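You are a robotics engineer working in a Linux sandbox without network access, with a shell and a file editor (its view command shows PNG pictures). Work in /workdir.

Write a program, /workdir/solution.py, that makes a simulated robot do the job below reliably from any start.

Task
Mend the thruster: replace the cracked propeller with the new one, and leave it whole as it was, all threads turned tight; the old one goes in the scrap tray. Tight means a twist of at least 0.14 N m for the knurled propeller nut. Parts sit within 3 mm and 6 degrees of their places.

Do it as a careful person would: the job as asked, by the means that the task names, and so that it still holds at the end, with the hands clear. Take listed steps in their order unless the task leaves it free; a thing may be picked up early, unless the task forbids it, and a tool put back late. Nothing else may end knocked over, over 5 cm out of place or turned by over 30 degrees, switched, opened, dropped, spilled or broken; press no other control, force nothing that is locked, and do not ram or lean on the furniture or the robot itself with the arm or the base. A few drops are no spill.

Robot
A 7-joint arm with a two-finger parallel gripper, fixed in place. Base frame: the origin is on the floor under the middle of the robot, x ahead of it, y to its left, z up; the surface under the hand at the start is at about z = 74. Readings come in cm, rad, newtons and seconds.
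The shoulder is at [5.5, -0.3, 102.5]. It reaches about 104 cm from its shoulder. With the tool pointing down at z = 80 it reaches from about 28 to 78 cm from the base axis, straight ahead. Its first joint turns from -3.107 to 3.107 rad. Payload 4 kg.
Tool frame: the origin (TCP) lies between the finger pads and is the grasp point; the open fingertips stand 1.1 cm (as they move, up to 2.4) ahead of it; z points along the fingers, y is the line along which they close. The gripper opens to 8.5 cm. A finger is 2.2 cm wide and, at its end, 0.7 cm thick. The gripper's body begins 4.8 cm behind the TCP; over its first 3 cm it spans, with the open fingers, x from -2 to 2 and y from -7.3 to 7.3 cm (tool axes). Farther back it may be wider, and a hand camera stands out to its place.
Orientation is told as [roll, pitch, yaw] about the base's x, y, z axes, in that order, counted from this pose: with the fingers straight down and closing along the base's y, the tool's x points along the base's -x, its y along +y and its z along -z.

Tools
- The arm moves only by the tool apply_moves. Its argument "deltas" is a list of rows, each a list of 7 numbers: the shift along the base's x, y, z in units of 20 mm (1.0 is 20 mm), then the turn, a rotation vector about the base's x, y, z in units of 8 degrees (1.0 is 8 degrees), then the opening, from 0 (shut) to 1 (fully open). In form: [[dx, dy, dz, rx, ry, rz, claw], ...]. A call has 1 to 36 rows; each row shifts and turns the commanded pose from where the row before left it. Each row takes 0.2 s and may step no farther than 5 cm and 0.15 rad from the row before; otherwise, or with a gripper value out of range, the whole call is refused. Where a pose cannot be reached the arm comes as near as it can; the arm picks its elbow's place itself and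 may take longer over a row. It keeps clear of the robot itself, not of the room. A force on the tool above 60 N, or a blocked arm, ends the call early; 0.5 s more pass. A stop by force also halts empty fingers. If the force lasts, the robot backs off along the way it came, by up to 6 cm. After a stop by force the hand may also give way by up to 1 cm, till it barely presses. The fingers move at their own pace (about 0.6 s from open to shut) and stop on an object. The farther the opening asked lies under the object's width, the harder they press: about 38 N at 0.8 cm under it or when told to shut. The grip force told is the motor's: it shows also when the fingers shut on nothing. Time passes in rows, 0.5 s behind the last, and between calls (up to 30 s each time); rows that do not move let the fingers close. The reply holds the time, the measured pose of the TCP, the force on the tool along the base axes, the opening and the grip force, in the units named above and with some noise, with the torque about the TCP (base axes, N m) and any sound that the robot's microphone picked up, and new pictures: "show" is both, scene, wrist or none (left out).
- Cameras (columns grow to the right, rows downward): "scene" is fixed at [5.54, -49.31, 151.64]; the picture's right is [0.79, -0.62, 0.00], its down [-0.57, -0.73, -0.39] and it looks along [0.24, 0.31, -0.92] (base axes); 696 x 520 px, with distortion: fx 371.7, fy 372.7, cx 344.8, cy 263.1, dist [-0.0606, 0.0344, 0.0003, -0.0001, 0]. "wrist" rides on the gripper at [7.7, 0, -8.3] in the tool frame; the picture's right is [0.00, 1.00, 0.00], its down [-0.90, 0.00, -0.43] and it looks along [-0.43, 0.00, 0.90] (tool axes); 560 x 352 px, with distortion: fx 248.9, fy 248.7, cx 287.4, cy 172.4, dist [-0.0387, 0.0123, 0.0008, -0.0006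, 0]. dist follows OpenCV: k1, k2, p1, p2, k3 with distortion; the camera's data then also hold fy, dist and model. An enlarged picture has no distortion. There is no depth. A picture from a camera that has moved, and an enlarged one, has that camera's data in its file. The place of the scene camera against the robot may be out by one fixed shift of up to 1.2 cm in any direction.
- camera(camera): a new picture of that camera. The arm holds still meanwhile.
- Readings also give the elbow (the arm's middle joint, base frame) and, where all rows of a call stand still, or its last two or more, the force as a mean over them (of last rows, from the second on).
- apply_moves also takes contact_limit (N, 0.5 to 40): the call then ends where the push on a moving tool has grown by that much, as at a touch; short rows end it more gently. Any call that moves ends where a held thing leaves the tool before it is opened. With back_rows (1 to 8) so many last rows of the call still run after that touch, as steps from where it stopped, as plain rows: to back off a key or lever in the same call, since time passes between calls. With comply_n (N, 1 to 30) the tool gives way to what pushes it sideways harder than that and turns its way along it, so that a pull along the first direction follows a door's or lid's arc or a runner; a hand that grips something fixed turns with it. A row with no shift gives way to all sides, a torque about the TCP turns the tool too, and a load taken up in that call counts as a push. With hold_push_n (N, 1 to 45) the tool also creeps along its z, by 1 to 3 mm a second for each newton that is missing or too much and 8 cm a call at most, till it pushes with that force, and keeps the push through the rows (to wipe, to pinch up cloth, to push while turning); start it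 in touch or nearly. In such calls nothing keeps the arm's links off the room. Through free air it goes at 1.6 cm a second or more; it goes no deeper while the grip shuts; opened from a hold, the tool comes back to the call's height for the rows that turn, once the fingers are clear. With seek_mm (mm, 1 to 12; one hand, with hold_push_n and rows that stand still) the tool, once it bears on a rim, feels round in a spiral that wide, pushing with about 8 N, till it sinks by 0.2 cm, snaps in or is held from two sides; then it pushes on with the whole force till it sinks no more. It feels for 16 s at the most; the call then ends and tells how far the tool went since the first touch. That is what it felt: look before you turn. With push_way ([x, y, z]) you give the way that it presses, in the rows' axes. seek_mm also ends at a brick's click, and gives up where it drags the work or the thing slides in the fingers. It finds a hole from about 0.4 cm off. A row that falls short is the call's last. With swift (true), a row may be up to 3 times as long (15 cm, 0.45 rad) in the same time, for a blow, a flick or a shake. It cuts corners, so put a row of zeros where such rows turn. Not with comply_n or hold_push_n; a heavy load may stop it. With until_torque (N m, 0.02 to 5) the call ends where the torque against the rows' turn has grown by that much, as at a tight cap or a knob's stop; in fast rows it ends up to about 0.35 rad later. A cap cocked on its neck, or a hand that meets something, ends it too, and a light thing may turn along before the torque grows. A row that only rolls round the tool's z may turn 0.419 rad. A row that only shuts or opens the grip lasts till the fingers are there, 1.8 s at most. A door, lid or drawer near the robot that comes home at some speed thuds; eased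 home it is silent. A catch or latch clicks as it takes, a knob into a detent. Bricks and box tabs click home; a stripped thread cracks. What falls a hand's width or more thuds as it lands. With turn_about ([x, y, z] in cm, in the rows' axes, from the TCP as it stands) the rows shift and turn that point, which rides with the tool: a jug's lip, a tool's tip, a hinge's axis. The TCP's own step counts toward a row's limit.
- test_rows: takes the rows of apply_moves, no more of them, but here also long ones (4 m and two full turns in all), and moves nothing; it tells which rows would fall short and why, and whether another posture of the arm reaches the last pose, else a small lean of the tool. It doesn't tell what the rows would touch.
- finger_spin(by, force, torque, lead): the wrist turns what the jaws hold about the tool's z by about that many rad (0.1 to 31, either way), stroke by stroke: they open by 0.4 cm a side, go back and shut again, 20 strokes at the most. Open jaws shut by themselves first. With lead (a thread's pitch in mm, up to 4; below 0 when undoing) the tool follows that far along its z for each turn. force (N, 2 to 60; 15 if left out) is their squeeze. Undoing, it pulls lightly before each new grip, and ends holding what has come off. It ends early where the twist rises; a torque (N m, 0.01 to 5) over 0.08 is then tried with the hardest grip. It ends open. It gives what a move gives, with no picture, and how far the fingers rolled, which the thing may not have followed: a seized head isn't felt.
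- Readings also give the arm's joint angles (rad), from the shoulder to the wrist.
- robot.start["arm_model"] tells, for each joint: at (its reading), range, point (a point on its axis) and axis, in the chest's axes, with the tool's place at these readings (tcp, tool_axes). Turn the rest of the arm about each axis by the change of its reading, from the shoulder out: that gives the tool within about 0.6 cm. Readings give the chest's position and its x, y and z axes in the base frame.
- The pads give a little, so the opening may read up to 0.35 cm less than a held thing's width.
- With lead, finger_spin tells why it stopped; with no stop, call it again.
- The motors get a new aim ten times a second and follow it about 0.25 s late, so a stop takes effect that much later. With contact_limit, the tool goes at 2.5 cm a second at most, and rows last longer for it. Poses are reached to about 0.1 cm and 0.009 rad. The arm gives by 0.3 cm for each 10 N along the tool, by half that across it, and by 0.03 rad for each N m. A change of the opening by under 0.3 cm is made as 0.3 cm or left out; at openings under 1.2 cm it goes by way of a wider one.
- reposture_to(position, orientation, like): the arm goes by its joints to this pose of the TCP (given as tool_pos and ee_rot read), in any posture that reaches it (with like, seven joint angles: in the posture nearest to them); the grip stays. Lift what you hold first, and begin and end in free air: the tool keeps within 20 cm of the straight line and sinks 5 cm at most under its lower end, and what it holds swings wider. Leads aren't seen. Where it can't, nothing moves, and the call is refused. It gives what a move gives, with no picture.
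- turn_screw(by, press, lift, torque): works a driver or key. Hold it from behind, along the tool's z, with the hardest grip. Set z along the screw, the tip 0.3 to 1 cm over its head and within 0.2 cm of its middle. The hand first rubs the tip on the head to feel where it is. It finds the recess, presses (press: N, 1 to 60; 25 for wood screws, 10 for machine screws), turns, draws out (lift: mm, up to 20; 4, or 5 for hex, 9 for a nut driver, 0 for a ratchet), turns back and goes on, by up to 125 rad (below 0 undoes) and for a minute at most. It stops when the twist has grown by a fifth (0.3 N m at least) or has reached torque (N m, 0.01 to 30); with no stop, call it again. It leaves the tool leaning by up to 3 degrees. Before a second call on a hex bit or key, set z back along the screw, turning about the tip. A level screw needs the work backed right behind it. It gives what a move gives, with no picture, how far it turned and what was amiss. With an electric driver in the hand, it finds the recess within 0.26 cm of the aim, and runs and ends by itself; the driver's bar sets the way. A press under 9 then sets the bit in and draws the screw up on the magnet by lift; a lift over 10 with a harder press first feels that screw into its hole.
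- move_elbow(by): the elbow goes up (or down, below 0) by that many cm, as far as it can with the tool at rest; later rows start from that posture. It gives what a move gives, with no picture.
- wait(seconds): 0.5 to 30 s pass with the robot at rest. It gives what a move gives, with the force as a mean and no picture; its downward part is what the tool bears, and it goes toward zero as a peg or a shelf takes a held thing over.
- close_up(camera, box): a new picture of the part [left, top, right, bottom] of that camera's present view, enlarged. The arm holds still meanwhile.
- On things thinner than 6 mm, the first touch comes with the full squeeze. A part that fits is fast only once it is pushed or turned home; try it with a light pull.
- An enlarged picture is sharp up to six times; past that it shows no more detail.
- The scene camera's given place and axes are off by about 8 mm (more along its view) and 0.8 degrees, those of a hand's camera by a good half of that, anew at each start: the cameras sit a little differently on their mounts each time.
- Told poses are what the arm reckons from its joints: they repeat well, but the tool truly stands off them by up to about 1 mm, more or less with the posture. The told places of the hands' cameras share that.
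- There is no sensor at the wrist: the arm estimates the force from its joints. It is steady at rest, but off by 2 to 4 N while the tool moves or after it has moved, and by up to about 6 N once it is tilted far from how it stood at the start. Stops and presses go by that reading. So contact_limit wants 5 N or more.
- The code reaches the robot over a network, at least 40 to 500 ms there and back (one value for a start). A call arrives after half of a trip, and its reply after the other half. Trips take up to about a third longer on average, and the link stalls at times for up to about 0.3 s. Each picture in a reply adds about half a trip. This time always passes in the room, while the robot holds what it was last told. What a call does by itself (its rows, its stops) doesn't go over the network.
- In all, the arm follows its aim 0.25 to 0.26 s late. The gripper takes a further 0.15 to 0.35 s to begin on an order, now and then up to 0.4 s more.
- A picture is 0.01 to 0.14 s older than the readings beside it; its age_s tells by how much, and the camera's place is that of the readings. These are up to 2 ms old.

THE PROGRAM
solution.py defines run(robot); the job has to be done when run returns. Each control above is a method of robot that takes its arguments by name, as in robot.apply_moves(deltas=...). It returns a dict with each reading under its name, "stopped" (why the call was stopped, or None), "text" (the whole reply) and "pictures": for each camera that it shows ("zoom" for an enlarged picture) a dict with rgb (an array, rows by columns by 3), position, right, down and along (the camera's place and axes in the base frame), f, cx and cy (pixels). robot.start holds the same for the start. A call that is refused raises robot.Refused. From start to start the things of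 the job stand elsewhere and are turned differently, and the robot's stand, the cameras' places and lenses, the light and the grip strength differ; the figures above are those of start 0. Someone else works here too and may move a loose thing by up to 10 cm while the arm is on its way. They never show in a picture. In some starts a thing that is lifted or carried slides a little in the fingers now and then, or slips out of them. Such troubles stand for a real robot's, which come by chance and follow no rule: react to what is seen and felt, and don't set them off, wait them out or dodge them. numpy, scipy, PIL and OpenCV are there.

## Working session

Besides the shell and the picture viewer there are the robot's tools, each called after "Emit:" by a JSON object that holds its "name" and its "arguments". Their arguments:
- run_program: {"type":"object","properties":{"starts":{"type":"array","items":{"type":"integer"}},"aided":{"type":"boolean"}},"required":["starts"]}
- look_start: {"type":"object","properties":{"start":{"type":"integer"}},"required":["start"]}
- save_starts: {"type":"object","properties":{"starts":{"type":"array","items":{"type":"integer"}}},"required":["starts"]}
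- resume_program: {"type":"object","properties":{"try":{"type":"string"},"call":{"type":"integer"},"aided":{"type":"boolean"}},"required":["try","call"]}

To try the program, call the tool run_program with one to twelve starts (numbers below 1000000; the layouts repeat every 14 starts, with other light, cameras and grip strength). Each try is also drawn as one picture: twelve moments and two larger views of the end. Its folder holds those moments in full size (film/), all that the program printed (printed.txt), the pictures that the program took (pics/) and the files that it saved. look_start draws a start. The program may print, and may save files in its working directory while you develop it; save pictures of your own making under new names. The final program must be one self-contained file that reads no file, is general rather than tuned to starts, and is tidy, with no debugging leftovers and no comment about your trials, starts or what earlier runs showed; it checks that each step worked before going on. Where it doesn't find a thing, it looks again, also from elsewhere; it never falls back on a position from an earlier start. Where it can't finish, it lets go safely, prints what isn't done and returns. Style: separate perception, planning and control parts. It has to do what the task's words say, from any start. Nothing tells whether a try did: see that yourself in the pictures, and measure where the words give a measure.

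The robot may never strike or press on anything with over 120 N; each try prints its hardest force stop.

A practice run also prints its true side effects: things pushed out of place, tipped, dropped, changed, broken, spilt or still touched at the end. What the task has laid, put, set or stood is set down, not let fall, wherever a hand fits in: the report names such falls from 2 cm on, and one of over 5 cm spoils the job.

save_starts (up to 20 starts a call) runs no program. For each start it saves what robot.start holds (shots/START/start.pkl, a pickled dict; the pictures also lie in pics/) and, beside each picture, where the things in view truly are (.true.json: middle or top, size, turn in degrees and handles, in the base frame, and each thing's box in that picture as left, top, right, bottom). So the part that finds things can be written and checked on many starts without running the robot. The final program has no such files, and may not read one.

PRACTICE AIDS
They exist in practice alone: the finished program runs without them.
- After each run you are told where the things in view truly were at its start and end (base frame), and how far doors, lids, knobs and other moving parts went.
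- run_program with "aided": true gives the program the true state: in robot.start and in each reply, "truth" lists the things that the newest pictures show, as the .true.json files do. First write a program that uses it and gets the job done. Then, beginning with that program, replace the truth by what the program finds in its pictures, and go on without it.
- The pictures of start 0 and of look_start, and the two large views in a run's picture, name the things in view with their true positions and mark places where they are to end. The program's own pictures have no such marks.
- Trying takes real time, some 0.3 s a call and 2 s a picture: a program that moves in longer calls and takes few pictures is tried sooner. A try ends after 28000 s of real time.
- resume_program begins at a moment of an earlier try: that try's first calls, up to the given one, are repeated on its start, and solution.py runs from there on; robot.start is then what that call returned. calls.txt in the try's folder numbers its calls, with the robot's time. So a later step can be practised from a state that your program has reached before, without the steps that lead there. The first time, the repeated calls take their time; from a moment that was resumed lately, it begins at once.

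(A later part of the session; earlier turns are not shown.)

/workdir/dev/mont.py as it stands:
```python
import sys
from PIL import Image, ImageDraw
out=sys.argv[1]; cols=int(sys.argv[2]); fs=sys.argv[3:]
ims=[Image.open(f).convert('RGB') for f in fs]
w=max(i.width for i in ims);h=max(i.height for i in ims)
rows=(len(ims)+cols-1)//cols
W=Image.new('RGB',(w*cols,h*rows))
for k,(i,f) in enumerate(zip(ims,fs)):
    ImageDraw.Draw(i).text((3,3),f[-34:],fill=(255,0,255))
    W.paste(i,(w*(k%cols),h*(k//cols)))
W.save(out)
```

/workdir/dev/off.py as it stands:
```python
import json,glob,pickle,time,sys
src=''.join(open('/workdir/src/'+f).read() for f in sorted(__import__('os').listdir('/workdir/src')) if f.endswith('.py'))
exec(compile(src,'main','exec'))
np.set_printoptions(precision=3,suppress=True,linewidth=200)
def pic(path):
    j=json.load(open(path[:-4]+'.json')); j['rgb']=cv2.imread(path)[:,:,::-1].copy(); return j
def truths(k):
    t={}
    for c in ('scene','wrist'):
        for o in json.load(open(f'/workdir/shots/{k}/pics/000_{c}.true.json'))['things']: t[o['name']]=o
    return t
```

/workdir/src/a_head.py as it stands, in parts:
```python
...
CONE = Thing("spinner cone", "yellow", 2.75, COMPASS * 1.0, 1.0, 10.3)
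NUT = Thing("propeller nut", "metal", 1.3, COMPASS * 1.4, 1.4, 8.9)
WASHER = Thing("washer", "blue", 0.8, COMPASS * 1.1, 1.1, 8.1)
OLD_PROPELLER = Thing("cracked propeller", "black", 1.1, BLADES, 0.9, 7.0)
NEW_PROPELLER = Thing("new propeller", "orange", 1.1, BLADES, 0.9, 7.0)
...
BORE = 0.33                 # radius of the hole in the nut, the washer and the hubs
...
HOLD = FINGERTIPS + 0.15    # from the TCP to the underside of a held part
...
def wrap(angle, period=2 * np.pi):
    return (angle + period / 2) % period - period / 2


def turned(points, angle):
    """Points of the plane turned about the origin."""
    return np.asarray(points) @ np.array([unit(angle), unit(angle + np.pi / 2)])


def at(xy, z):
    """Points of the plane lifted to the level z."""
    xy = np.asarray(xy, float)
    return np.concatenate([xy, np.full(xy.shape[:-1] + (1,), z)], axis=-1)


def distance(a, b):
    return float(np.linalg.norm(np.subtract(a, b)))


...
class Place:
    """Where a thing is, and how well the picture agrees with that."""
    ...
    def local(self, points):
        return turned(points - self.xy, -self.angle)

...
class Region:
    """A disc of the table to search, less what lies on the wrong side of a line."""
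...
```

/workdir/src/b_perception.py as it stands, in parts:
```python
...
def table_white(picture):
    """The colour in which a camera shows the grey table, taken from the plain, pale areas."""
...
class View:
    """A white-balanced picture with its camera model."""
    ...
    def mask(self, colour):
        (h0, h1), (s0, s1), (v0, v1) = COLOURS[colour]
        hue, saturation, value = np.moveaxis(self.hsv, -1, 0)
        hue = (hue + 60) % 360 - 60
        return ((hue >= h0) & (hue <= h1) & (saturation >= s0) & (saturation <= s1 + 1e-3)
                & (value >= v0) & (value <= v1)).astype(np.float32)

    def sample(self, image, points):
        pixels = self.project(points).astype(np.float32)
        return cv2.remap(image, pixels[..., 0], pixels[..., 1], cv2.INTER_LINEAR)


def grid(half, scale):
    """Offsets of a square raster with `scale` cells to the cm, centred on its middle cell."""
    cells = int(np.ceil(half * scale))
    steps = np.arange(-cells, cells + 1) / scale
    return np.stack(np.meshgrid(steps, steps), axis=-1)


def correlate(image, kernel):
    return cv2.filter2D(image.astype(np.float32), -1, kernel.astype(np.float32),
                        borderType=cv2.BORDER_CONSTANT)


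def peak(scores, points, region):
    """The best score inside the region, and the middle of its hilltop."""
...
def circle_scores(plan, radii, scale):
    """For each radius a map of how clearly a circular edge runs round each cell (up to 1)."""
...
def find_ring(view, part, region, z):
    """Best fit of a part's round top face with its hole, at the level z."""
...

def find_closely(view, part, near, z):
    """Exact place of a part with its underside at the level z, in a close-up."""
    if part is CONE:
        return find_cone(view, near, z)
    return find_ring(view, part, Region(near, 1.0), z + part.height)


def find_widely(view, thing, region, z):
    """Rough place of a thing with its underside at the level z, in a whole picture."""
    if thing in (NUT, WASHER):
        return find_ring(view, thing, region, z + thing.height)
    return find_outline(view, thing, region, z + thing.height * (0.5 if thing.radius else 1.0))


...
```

View /workdir/dev/m.png

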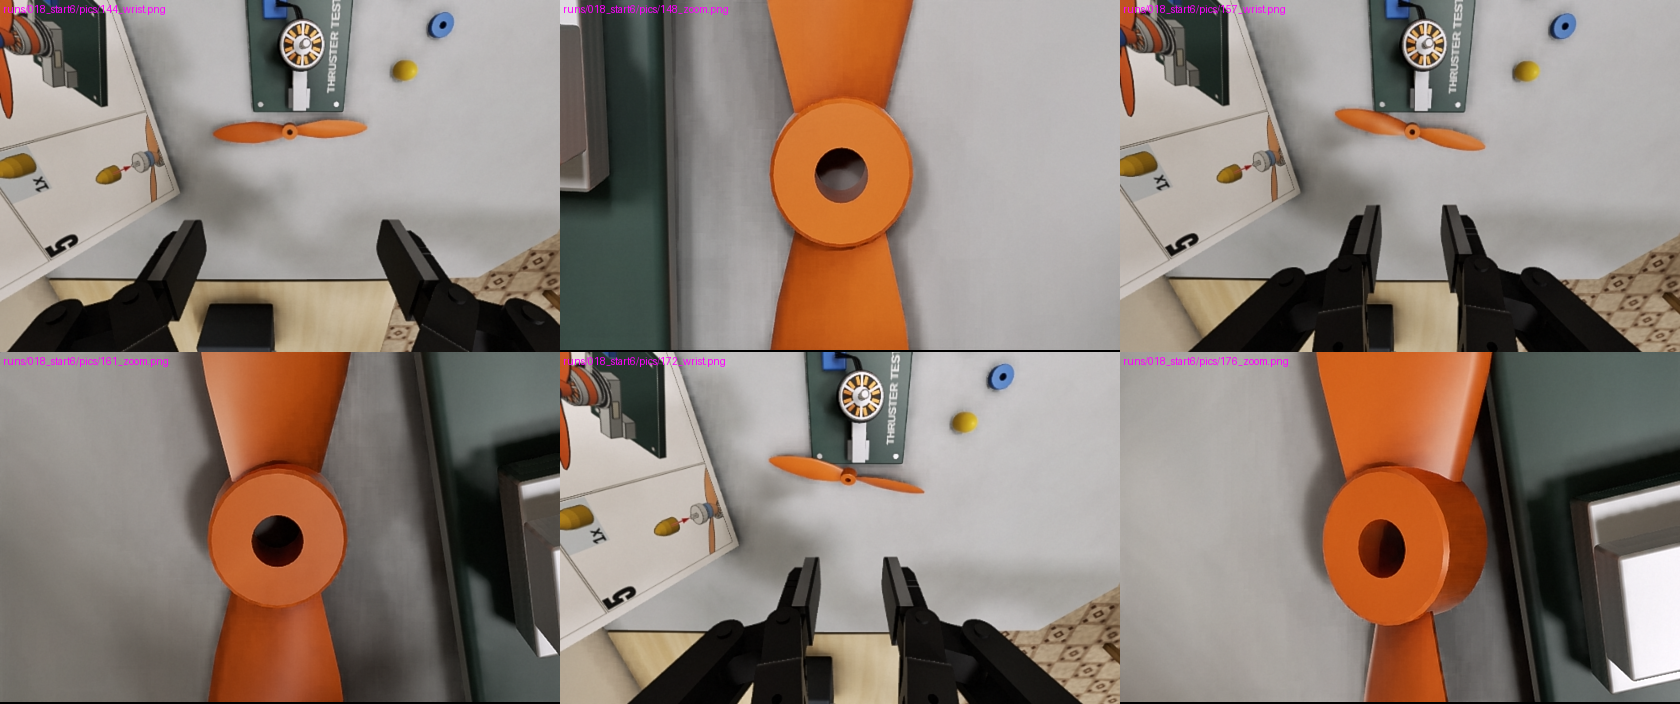

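```bash
cd /workdir && grep -n "calibrate" runs/018_start6/log.txt; grep -n "touch_table" runs/018_start6/log.txt | cut -c1-150; sed -n 136,146p runs/018_start6/calls.txt; head -3 runs/018_start6/calls.txt; python - <<'E'
exec(open('/workdir/dev/off.py').read())
for k in range(14):
    t=truths(k); s=t.get('cracked propeller'); p=t.get('new propeller'); tr=t.get('scrap tray')
    if not(s and p): print(k,'-'); continue
    st=Place(np.array(s['centre'][:2]) if 'centre' in s else None, np.radians(s['yaw']))
    print(k, 'prop local', st.local(np.array(p['centre'][:2])), round((p['yaw']-s['yaw'])%180), 'tray', None if not tr else (st.local(np.array(tr.get('centre',tr.get('top'))[:2])), round((tr['yaw']-s['yaw'])%180)))
E
```

```text
112:       calibrate [] (array([-0.164, -0.118, -0.296,  0.001,  0.004, -0.002]), Place(xy=array([ 31.022, -59.298]), angle=np.float64(-2.355317049626752), score=0.3812804803940253))
97:22 set_opening<touch_table<survey  t 23.7 [31.05, -58.74, 91.14] [-0.002, 0.002, 0.783] F [-2.5, -1.0, 1.1] w 2.02 j3,7 -0.286 -1.306  
98:23 look<free_spot<touch_table camera 
106:24 move<travel<touch_table  t 25.4 [23.2, -50.69, 91.13] [-0.004, 0.002, 0.784] F [1.9, -0.3, 2.5] w 2.02 j3,7 -0.293 -1.267  
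107:25 move<travel<touch_table  t 27.8 [23.23, -50.78, 79.04] [0.0, 0.002, 0.783] F [-1.8, -0.4, 3.8] w 2.02 j3,7 -0.272 -1.325  
108:26 move<feel_down<touch_table {'contact_limit': 7.0} t 29.3 [23.19, -50.78, 77.55] [0.0, 0.002, 0.783] F [-0.3, -0.5, 3.7] w 2.02 j3,7 -0.262 -1.3
109:27 move<feel_down<touch_table {'contact_limit': 5.0} t 32.3 [23.22, -50.78, 76.41] [0.0, 0.002, 0.783] F [-1.2, -1.8, 4.6] w 2.02 j3,7 -0.251 -1.3
110:28 move<touch_table<survey  t 34.0 [23.15, -50.73, 90.96] [-0.002, 0.002, 0.783] F [-2.2, -1.4, 1.6] w 2.02 j3,7 -0.3 -1.271  
111:29 set_opening<touch_table<survey  t 35.6 [23.18, -50.76, 91.03] [-0.002, 0.002, 0.783] F [-2.5, -1.3, 1.8] w 8.53 j3,7 -0.3 -1.271  
136 420.4 s apply_moves
137 425.5 s apply_moves
138 425.8 s close_up
139 426.6 s apply_moves
140 427.8 s apply_moves
141 428.6 s apply_moves
142 429.8 s apply_moves
143 432.0 s apply_moves
144 433.4 s apply_moves
145 435.5 s apply_moves
146 438.0 s apply_moves
1 1.6 s reposture_to
2 5.3 s apply_moves
3 5.5 s camera
0 prop local [-18.88   -0.212] 142 tray (array([19.799,  1.98 ]), 93)
1 prop local [-2.758 -9.829] 165 tray (array([21.072, -1.838]), 80)
2 prop local [-16.546  -8.202] 133 tray (array([ 14.284, -10.889]), 62)
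3 prop local [-3.9  6.6] 176 tray (array([14.5, -5.2]), 73)
4 prop local [-10.324   5.798] 29 tray (array([16.051, -8.556]), 86)
5 prop local [-16.7   6. ] 81 tray (array([10.8, -0.8]), 89)
6 prop local [-8.697  0.919] 92 tray (array([19.163, -1.768]), 96)
7 prop local [-12.94    2.899] 126 tray (array([16.688, -0.283]), 114)
8 prop local [-24.183 -11.031] 18 tray (array([24.112, -0.354]), 94)
9 prop local [-19.587 -12.516] 176 tray (array([13.011, -0.566]), 102)
10 prop local [-14.991  -4.384] 32 tray (array([21.85 ,  3.889]), 84)
11 prop local [-11.   -2.4] 94 tray (array([12.5, -7.4]), 60)
12 prop local [ -2.97  -12.304] 13 tray (array([17.112, -6.93 ]), 95)
13 prop local [-17.961   4.384] 143 tray (array([14.142,  1.131]), 120)
```

```bash
cd /workdir && python - <<'E'
exec(open('/workdir/dev/off.py').read())
for k in (10,8,6):
    t=truths(k)
    for n,o in t.items():
        if 'leaflet' in n or 'cracked' in n: print(k,o)
E
python dev/mont.py dev/m.png 2 runs/018_start10/film/$(ls runs/018_start10/film | sed -n 5p) runs/018_start10/film/$(ls runs/018_start10/film | tail -1); ls runs/018_start10/film
```

```text
10 {'name': 'cracked propeller', 'centre': [34.5, -55.7, 81.5], 'size': [17.8, 2.4, 1.1], 'yaw': -135.0, 'tilt': 0, 'foot_top_z': [81.0, 82.1], 'box': [126, 169, 207, 230]}
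8 {'name': 'cracked propeller', 'centre': [34.5, -55.7, 81.5], 'size': [17.8, 2.4, 1.1], 'yaw': -135.0, 'tilt': 0, 'foot_top_z': [81.0, 82.1], 'box': [195, 254, 267, 303]}
6 {'name': 'cracked propeller', 'centre': [31.0, -59.3, 81.5], 'size': [17.8, 2.4, 1.1], 'yaw': -135.0, 'tilt': 0, 'foot_top_z': [81.0, 82.1], 'box': [189, 297, 216, 313]}
00_0s.png
01_16s.png
02_33s.png
03_46s.png
04_65s.png
05_148s.png
06_299s.png
07_352s.png
08_412s.png
09_458s.png
10_630s.png
11_777s.png
```

View /workdir/runs/018_start10/film.png

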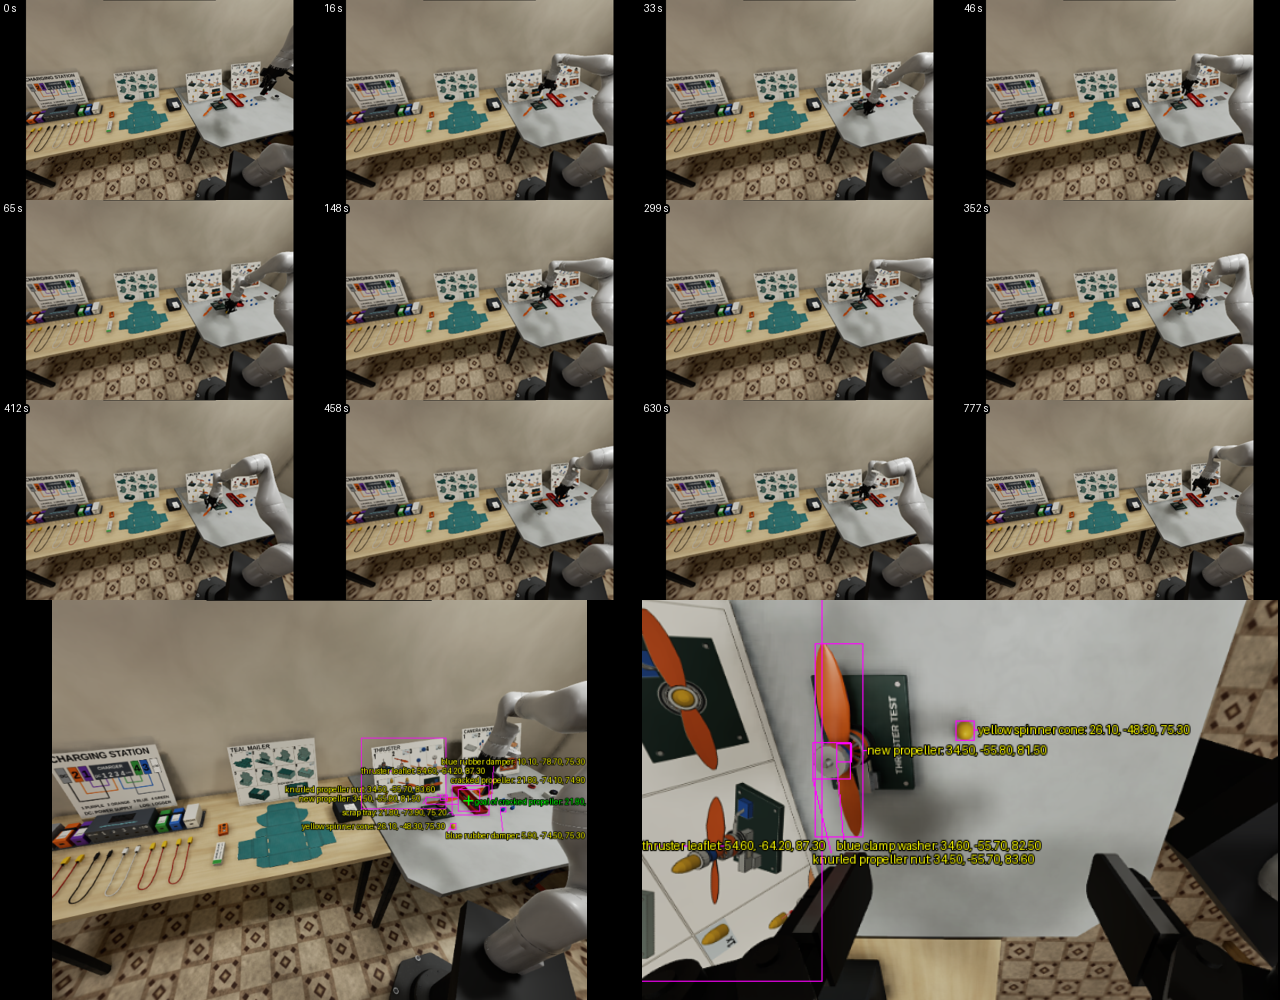

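```bash
cd /workdir && for d in runs/017_start* runs/018_start*; do echo -n "$d $(grep calibrate $d/log.txt | tail -1 | sed 's/.*xy=array(\(\[[^]]*\]\)).*/\1/') "; awk '/close_up<check_seated/{f=1;next} f&&/find_closely/{print; f=0}' $d/log.txt | sed -e 's/np.float64//g; s/Place(xy=array//; s/\(\.[0-9][0-9]\)[0-9]*/\1/g; s/find_closely//; s/angle=0.0,//; s/  */ /g' | tr '\n' ' '; echo; done | cut -c6-330; grep -h "feel_down<put_on" runs/018_start{10,11,8,2,4}/log.txt | grep "force on" | cut -c1-110
```

```text
017_start0 [ 45.167, -52.197]  ['new propeller'] ([ 45.15, -52.31 ]), score=0.46)  ['washer'] ([ 45.17, -52.21]), score=0.57)  ['propeller nut'] ([ 45.12, -52.24]), score=0.59)  ['spinner cone'] ([ 45.08, -52.26]), score=1.0) 
017_start10 [ 34.629, -55.482]  ['new propeller'] ([ 34.61, -55.68]), score=0.49) 
017_start11 [ 58.78 , -10.092] 
017_start3 [ 68.811, -19.916]  ['new propeller'] ([ 68.82, -20.03 ]), score=0.44)  ['washer'] ([ 68.84, -19.99]), score=0.57)  ['propeller nut'] ([ 68.79, -19.92]), score=0.61)  ['spinner cone'] ([ 68.79, -19.96]), score=1.0) 
018_start1 [ 23.891, -59.229]  ['new propeller'] ([ 23.86 , -59.26]), score=0.39) 
018_start10 [ 34.553, -55.703]  ['new propeller'] ([ 34.56, -55.70]), score=0.45)  ['washer'] ([ 34.55, -55.69 ]), score=0.57) 
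018_start11 [ 58.764, -10.113]  ['new propeller'] ([ 58.74, -10.12]), score=0.45)  ['washer'] ([ 58.81, -10.05]), score=0.56) 
018_start2 [55.761, 41.637]  ['new propeller'] ([55.79, 41.61]), score=0.44)  ['washer'] ([55.81, 41.67]), score=0.53) 
018_start4 [ 34.587, -55.692]  ['new propeller'] ([ 34.62, -55.68]), score=0.49)  ['washer'] ([ 34.60, -55.72]), score=0.60) 
018_start5 [  9.911, -58.793] 
018_start6 [ 31.022, -59.298] 
018_start8 [ 34.458, -55.729]  ['new propeller'] ([ 34.52, -55.75]), score=0.43)  ['washer'] ([ 34.51, -55.72]), score=0.54) 
142 move<feel_down<put_on {'contact_limit': 7.0} t 433.1 [34.57, -55.68, 83.52] [0.0, 0.002, 0.793] F [-0.5, 2
170 move<feel_down<put_on {'contact_limit': 7.0} t 471.1 [34.64, -55.63, 84.59] [0.0, 0.0, 0.792] F [0.4, 0.9,
199 move<feel_down<put_on {'contact_limit': 7.0} t 510.1 [34.53, -55.68, 85.91] [0.0, 0.0, 0.792] F [-0.1, 1.8
156 move<feel_down<put_on {'contact_limit': 7.0} t 474.4 [58.77, -9.98, 83.56] [-0.002, 0.0, 1.573] F [0.5, 0.
182 move<feel_down<put_on {'contact_limit': 7.0} t 512.5 [58.83, -10.08, 84.76] [0.0, 0.0, 1.572] F [-0.6, 1.9
205 move<feel_down<put_on {'contact_limit': 7.0} t 546.3 [58.79, -10.11, 86.09] [0.002, 0.0, 1.574] F [-0.8, 1
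144 move<feel_down<put_on {'contact_limit': 7.0} t 487.9 [34.55, -55.77, 83.61] [-0.002, 0.004, 0.787] F [-1.0
172 move<feel_down<put_on {'contact_limit': 7.0} t 536.2 [34.57, -55.75, 84.77] [-0.002, 0.004, 0.787] F [-1.6
195 move<feel_down<put_on {'contact_limit': 7.0} t 577.6 [34.42, -55.82, 86.2] [-0.002, 0.004, 0.787] F [-1.9,
144 move<feel_down<put_on {'contact_limit': 7.0} t 422.6 [55.7, 41.62, 83.46] [0.002, 0.003, 2.355] F [-0.9, 0
170 move<feel_down<put_on {'contact_limit': 7.0} t 457.7 [55.77, 41.68, 84.68] [0.002, 0.004, 2.363] F [-1.6, 
195 move<feel_down<put_on {'contact_limit': 7.0} t 490.1 [55.71, 41.62, 86.04] [0.005, 0.004, 2.363] F [-1.3, 
140 move<feel_down<put_on {'contact_limit': 7.0} t 467.4 [34.66, -55.71, 83.6] [-0.002, 0.002, 0.784] F [0.0, 
166 move<feel_down<put_on {'contact_limit': 7.0} t 510.5 [34.63, -55.76, 84.72] [0.0, 0.002, 0.784] F [2.4, -3
197 move<feel_down<put_on {'contact_limit': 7.0} t 559.9 [34.63, -55.76, 86.07] [-0.002, 0.001, 0.784] F [0.4,
```

```bash
cd /workdir && cat > dev/t4.py <<'E'
exec(open('/workdir/dev/off.py').read())
import re
PARTS={p.name:p for p in (CONE,NUT,WASHER,NEW_PROPELLER,OLD_PROPELLER)}
def cases(d,tag='close_up<see_closely<put_on'):
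    L=open(d+'/log.txt').read().split('\n'); out=[]
    zooms=sorted(glob.glob(d+'/pics/*_zoom.png')); wr=sorted(glob.glob(d+'/pics/*_wrist.png')); iz=-1; pos=None
    for i,l in enumerate(L):
        if 'calibrate []' in l and 'array' in l: mount=np.array([float(x) for x in re.search(r'array\(\[([^]]*)\]',l).group(1).split(',')])
        m=re.search(r' t [\d.]+ \[([^]]*)\] \[([^]]*)\]',l)
        if m: pos=np.array([float(x) for x in m.group(1).split(',')]); rot=[float(x) for x in m.group(2).split(',')]
        if re.match(r'\d+ close_up',l):
            iz+=1
            if tag in l:
                nm=[re.search(r"\['(.*)'\]",x).group(1) for x in L[i:i+20] if 'find_closely' in x][0]
                w=[x for x in wr if x<zooms[iz]][-1]
                out.append((PARTS[nm],View(pic(zooms[iz]),table_white(pic(w)),mount),pos,rot,zooms[iz]))
    return out
if __name__=='__main__':
  for d in sorted(glob.glob('/workdir/runs/018_*')):
    for part,v,pos,rot,f in cases(d)[:3]:
        if part is CONE: continue
        s=[]
        for dz in np.arange(-0.6,0.61,0.15):
            p=find_ring(v,part,Region(pos[:2],1.0),pos[2]-HOLD+part.height+dz); s.append(p.score)
            if abs(dz)<0.01: off=turned(p.xy-pos[:2],-rot[2]-np.pi)
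        print(d[-7:],part.name[-6:],off,np.round(s,2))
E
python dev/t4.py
```

```text
_start1 peller [-0.106 -0.052] [0.58 0.6  0.59 0.59 0.56 0.55 0.53 0.49 0.45]
_start1 washer [ 0.036 -0.051] [0.45 0.48 0.49 0.49 0.47 0.45 0.42 0.4  0.39]
_start1 washer [ 0.005 -0.018] [0.45 0.48 0.5  0.51 0.51 0.48 0.44 0.42 0.41]
start10 peller [0.054 0.027] [0.68 0.72 0.71 0.69 0.68 0.66 0.62 0.57 0.52]
start10 washer [0.072 0.039] [0.46 0.49 0.53 0.55 0.56 0.55 0.53 0.51 0.47]
start10 er nut [-0.069  0.038] [0.51 0.61 0.71 0.75 0.74 0.67 0.61 0.57 0.55]
start11 peller [ 0.117 -0.031] [0.64 0.66 0.65 0.64 0.62 0.6  0.57 0.53 0.5 ]
start11 washer [ 0.057 -0.034] [0.54 0.55 0.55 0.56 0.54 0.52 0.49 0.48 0.47]
start11 er nut [-0.095 -0.04 ] [0.58 0.66 0.71 0.67 0.62 0.59 0.56 0.54 0.5 ]
_start2 peller [0.026 0.022] [0.52 0.56 0.57 0.56 0.55 0.52 0.51 0.49 0.46]
_start2 washer [0.025 0.03 ] [0.46 0.49 0.51 0.52 0.51 0.49 0.46 0.42 0.39]
_start2 er nut [ 0.038 -0.004] [0.63 0.7  0.72 0.71 0.68 0.63 0.59 0.54 0.5 ]
_start4 peller [ 0.081 -0.025] [0.72 0.75 0.73 0.72 0.7  0.67 0.64 0.6  0.56]
_start4 washer [ 0.01  -0.044] [0.51 0.55 0.57 0.55 0.56 0.55 0.52 0.49 0.46]
_start4 er nut [-0.065 -0.025] [0.56 0.66 0.74 0.77 0.74 0.69 0.65 0.6  0.56]
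_start5 peller [-0.104 -0.059] [0.43 0.44 0.45 0.43 0.42 0.4  0.39 0.36 0.34]
_start5 peller [-0.062 -0.057] [0.46 0.48 0.47 0.45 0.44 0.43 0.39 0.38 0.34]
_start5 peller [-0.11 -0.01] [0.41 0.44 0.47 0.46 0.44 0.42 0.42 0.41 0.39]
_start8 peller [ 0.069 -0.065] [0.73 0.74 0.72 0.69 0.67 0.64 0.6  0.55 0.52]
_start8 washer [ 0.054 -0.058] [0.52 0.55 0.55 0.54 0.53 0.52 0.49 0.46 0.44]
_start8 er nut [-0.069  0.008] [0.7  0.77 0.78 0.74 0.67 0.62 0.57 0.55 0.5 ]
```

```bash
cd /workdir && cat > dev/t5.py <<'E'
exec(open('/workdir/dev/off.py').read())
import re
def looks(d):
    L=open(d+'/log.txt').read().split('\n'); wr=sorted(glob.glob(d+'/pics/*_wrist.png'))[1:]; iw=-1; out=[]
    for l in L:
        if 'calibrate []' in l and 'array' in l:
            a=re.findall(r'array\(\[([^]]*)\]',l); mount=np.array([float(x) for x in a[0].split(',')]); stand=Place(np.array([float(x) for x in a[1].split(',')]),float(re.search(r'float64\(([^)]*)',l).group(1)))
        if re.match(r'\d+ .* camera',l): iw+=1; out.append((l,wr[iw]))
    return out,mount,stand
if __name__=='__main__':
  for d in sorted(glob.glob('/workdir/runs/018_*')):
    out,mount,stand=looks(d); s=''
    sv=[o for o in out if 'look<survey' in o[0]][-1:]; pk=[o for o in out if '<park' in o[0]][:3]; af=[o for o in out if 'look_over' in o[0]][2:4]; fp=[o for o in out if 'fit_prop' in o[0]][:1]
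    for tag,o in [('sv',x) for x in sv]+[('pk',x) for x in pk[2:]]+[('absent',x) for x in af]+[('newon',x) for x in fp]:
        v=View(pic(o[1]),None,mount); p=find_widely(v,OLD_PROPELLER if tag!='newon' else NEW_PROPELLER,Region(stand.xy,1.0),81.0)
        s+=f' {tag} {p.score:.2f} d{distance(p.xy,stand.xy):.2f} a{wrap(p.angle-stand.angle,np.pi):.2f} |'
    print(d[-7:],s)
    # false washers / nuts anywhere in the survey pictures
    for part in (WASHER,NUT,CONE):
        best=max((find_widely(View(pic(o[1]),None,mount),part,Region(stand.xy+turned([22,0],stand.angle),18),74.0) for o in out[:8]),key=lambda p:p.score)
        print('    false',part.name,stand.local(best.xy),round(best.score,2),end='')
    print()
E
python dev/t5.py
```

```text
_start1  sv 0.28 d0.04 a0.00 | pk 0.18 d1.48 a-0.42 | absent 0.06 d1.13 a0.17 | absent 0.05 d1.37 a0.07 | newon 0.82 d0.03 a-0.01 |
    false washer [32.278 -6.457] 0.65    false propeller nut [ 5.667 -4.185] 0.7    false spinner cone [3.863 1.111] 0.52
start10  sv 0.26 d0.08 a0.00 | pk 0.22 d1.74 a-0.40 | absent 0.14 d1.68 a0.32 | absent 0.09 d0.48 a-0.15 | newon 0.81 d0.05 a-0.01 |
    false washer [38.298 -0.852] 0.65    false propeller nut [ 5.678 -4.129] 0.71    false spinner cone [3.921 1.492] 0.53
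start11  sv 0.28 d0.09 a-0.00 | pk 0.21 d1.46 a0.51 | absent 0.12 d1.36 a-1.50 | absent 0.15 d1.70 a-0.13 | newon 0.82 d0.03 a-0.00 |
    false washer [38.492 -6.481] 0.53    false propeller nut [ 5.693 -4.161] 0.67    false spinner cone [5.847 0.839] 0.51
_start2  sv 0.26 d0.99 a-0.08 | pk 0.19 d1.69 a-0.42 | absent 0.28 d1.15 a-0.44 | absent 0.08 d0.53 a-0.19 | newon 0.79 d0.06 a-0.01 |
    false washer [32.827 -7.114] 0.69    false propeller nut [ 5.661 -4.138] 0.7    false spinner cone [5.885 1.039] 0.53
_start4  sv 0.26 d0.19 a0.01 | pk 0.12 d1.54 a-0.32 | absent 0.02 d1.12 a-1.22 | absent 0.06 d1.44 a-0.89 | newon 0.80 d0.17 a-0.01 |
    false washer [32.426 -6.654] 0.67    false propeller nut [ 5.48  -4.116] 0.7    false spinner cone [3.902 0.997] 0.53
_start5  sv 0.46 d0.07 a0.01 | pk 0.34 d0.03 a0.01 | absent 0.14 d1.07 a-0.20 | absent 0.07 d1.44 a1.27 |
    false washer [ 22.021 -17.727] -0.0    false propeller nut [5.588 4.093] 0.69    false spinner cone [ 3.523 -3.841] 0.48
_start6  sv 0.23 d0.14 a0.00 | pk 0.16 d1.31 a0.54 | absent 0.02 d1.79 a0.08 | absent 0.14 d1.78 a-0.30 |
    false washer [38.249 -0.791] 0.64    false propeller nut [ 5.599 -4.151] 0.7    false spinner cone [6.305 1.102] 0.53
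_start8  sv 0.31 d0.87 a-0.08 | pk 0.26 d1.60 a-0.44 | absent 0.15 d1.69 a0.17 | absent 0.00 d0.75 a-1.48 | newon 0.82 d0.12 a-0.01 |
    false washer [38.263 -6.57 ] 0.59    false propeller nut [ 5.638 -4.116] 0.71    false spinner cone [3.866 0.968] 0.52
```

```bash
cd /workdir && cat > dev/t6.py <<'E'
exec(open('/workdir/dev/t5.py').read().split("if __name__")[0])
exec(open('/workdir/dev/t4.py').read().split("if __name__")[0])
def ring2(view, part, region, z):
    scale = 40 if region.radius < 2 else 12
    points = region.middle + grid(region.radius + part.radius + 0.3, scale)
    plan = view.sample(view.rgb, at(points, z))
    if scale==40: plan=cv2.GaussianBlur(plan,(0,0),BL)
    hole, rim = circle_scores(plan, (BORE, part.radius), scale)
    radii = np.linalg.norm(grid(part.radius, scale), axis=-1)
    face = (radii > BORE + 0.1) & (radii < part.radius - 0.1)
    coloured = correlate(view.sample(view.mask(part.colour), at(points, z)), face / face.sum())
    xy, score = peak(np.sqrt(hole.clip(0)*rim.clip(0)) * np.minimum(2 * coloured, 1), points, region)
    return Place(xy, 0.0, score)
BL=1.0
print(truths(0).get('blue rubber damper'))
for d in sorted(glob.glob('/workdir/runs/018_*')):
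    out,mount,stand=looks(d); s=d[-7:]
    for part in (WASHER,NUT):
        best=max((ring2(View(pic(o[1]),None,mount),part,Region(stand.xy+turned([22,0],stand.angle),18),74.0+part.height) for o in out[:8]),key=lambda p:p.score)
        tr=[ring2(View(pic(o[1]),None,mount),part,Region(stand.xy+turned([0,-16],stand.angle),12),74.0+part.height).score for o in out if 'look_over' in o[0]][3:]
        s+=f' {part.name[-6:]} false {best.score:.2f} true {np.round(tr[:5],2)}'
    print(s)
    s='     hand'
    for tag in ('close_up<see_closely<put_on','close_up<check_seated'):
      for part,v,pos,rot,f in cases(d,tag)[:3]:
        if part is CONE: continue
        z=(pos[2]-HOLD if 'put' in tag else 74+part.seat)+part.height
        a=find_ring(v,part,Region(pos[:2],1.0),z); b=ring2(v,part,Region(pos[:2],1.0),z)
        s+=f' {part.name[-3:]} {a.score:.2f}>{b.score:.2f} {distance(a.xy,b.xy):.2f}'
      s+=' | '
    print(s)
E
python dev/t6.py
```

```text
None
_start1 washer false 0.63 true [0.91 0.91 0.92 0.93 0.93] er nut false 0.54 true [0.98 0.58 0.97 0.97 0.98]
     hand ler 0.56>0.58 0.02 her 0.47>0.51 0.01 her 0.51>0.53 0.01 |  ler 0.40>0.41 0.01 | 
start10 washer false 0.63 true [0.   0.92 0.  ] er nut false 0.58 true [0.99 0.94 0.97]
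     hand ler 0.68>0.69 0.01 her 0.56>0.57 0.01 nut 0.74>0.73 0.01 |  ler 0.46>0.45 0.01 her 0.57>0.60 0.00 | 
start11 washer false 0.54 true [0.93 0.94 0.92 0.93 0.  ] er nut false 0.47 true [0.98 0.97 0.97 0.98 0.95]
     hand ler 0.62>0.61 0.02 her 0.54>0.56 0.01 nut 0.62>0.62 0.01 |  ler 0.46>0.46 0.00 her 0.56>0.58 0.00 | 
_start2 washer false 0.69 true [0.   0.91 0.  ] er nut false 0.62 true [0.98 0.86 0.97]
     hand ler 0.55>0.56 0.02 her 0.51>0.55 0.01 nut 0.68>0.68 0.01 |  ler 0.45>0.45 0.01 her 0.54>0.57 0.00 | 
_start4 washer false 0.65 true [0.93 0.95 0.  ] er nut false 0.54 true [0.55 0.7  0.97]
     hand ler 0.70>0.64 0.02 her 0.56>0.53 0.01 nut 0.74>0.75 0.01 |  ler 0.49>0.47 0.00 her 0.61>0.61 0.00 | 
_start5 washer false 0.00 true [0.01 0.44 0.43 0.01 0.  ] er nut false 0.54 true [0.25 0.26 0.31 0.19 0.2 ]
     hand ler 0.42>0.46 0.02 ler 0.44>0.48 0.02 ler 0.44>0.48 0.02 |  | 
_start6 washer false 0.62 true [0.93 0.94 0.93 0.94 0.93] er nut false 0.54 true [0.54 0.51 0.5  0.49 0.5 ]
     hand |  | 
_start8 washer false 0.59 true [0.   0.95 0.  ] er nut false 0.53 true [0.   0.97 0.98]
     hand ler 0.67>0.64 0.02 her 0.53>0.54 0.01 nut 0.67>0.66 0.01 |  ler 0.44>0.42 0.01 her 0.55>0.56 0.00 | 
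```

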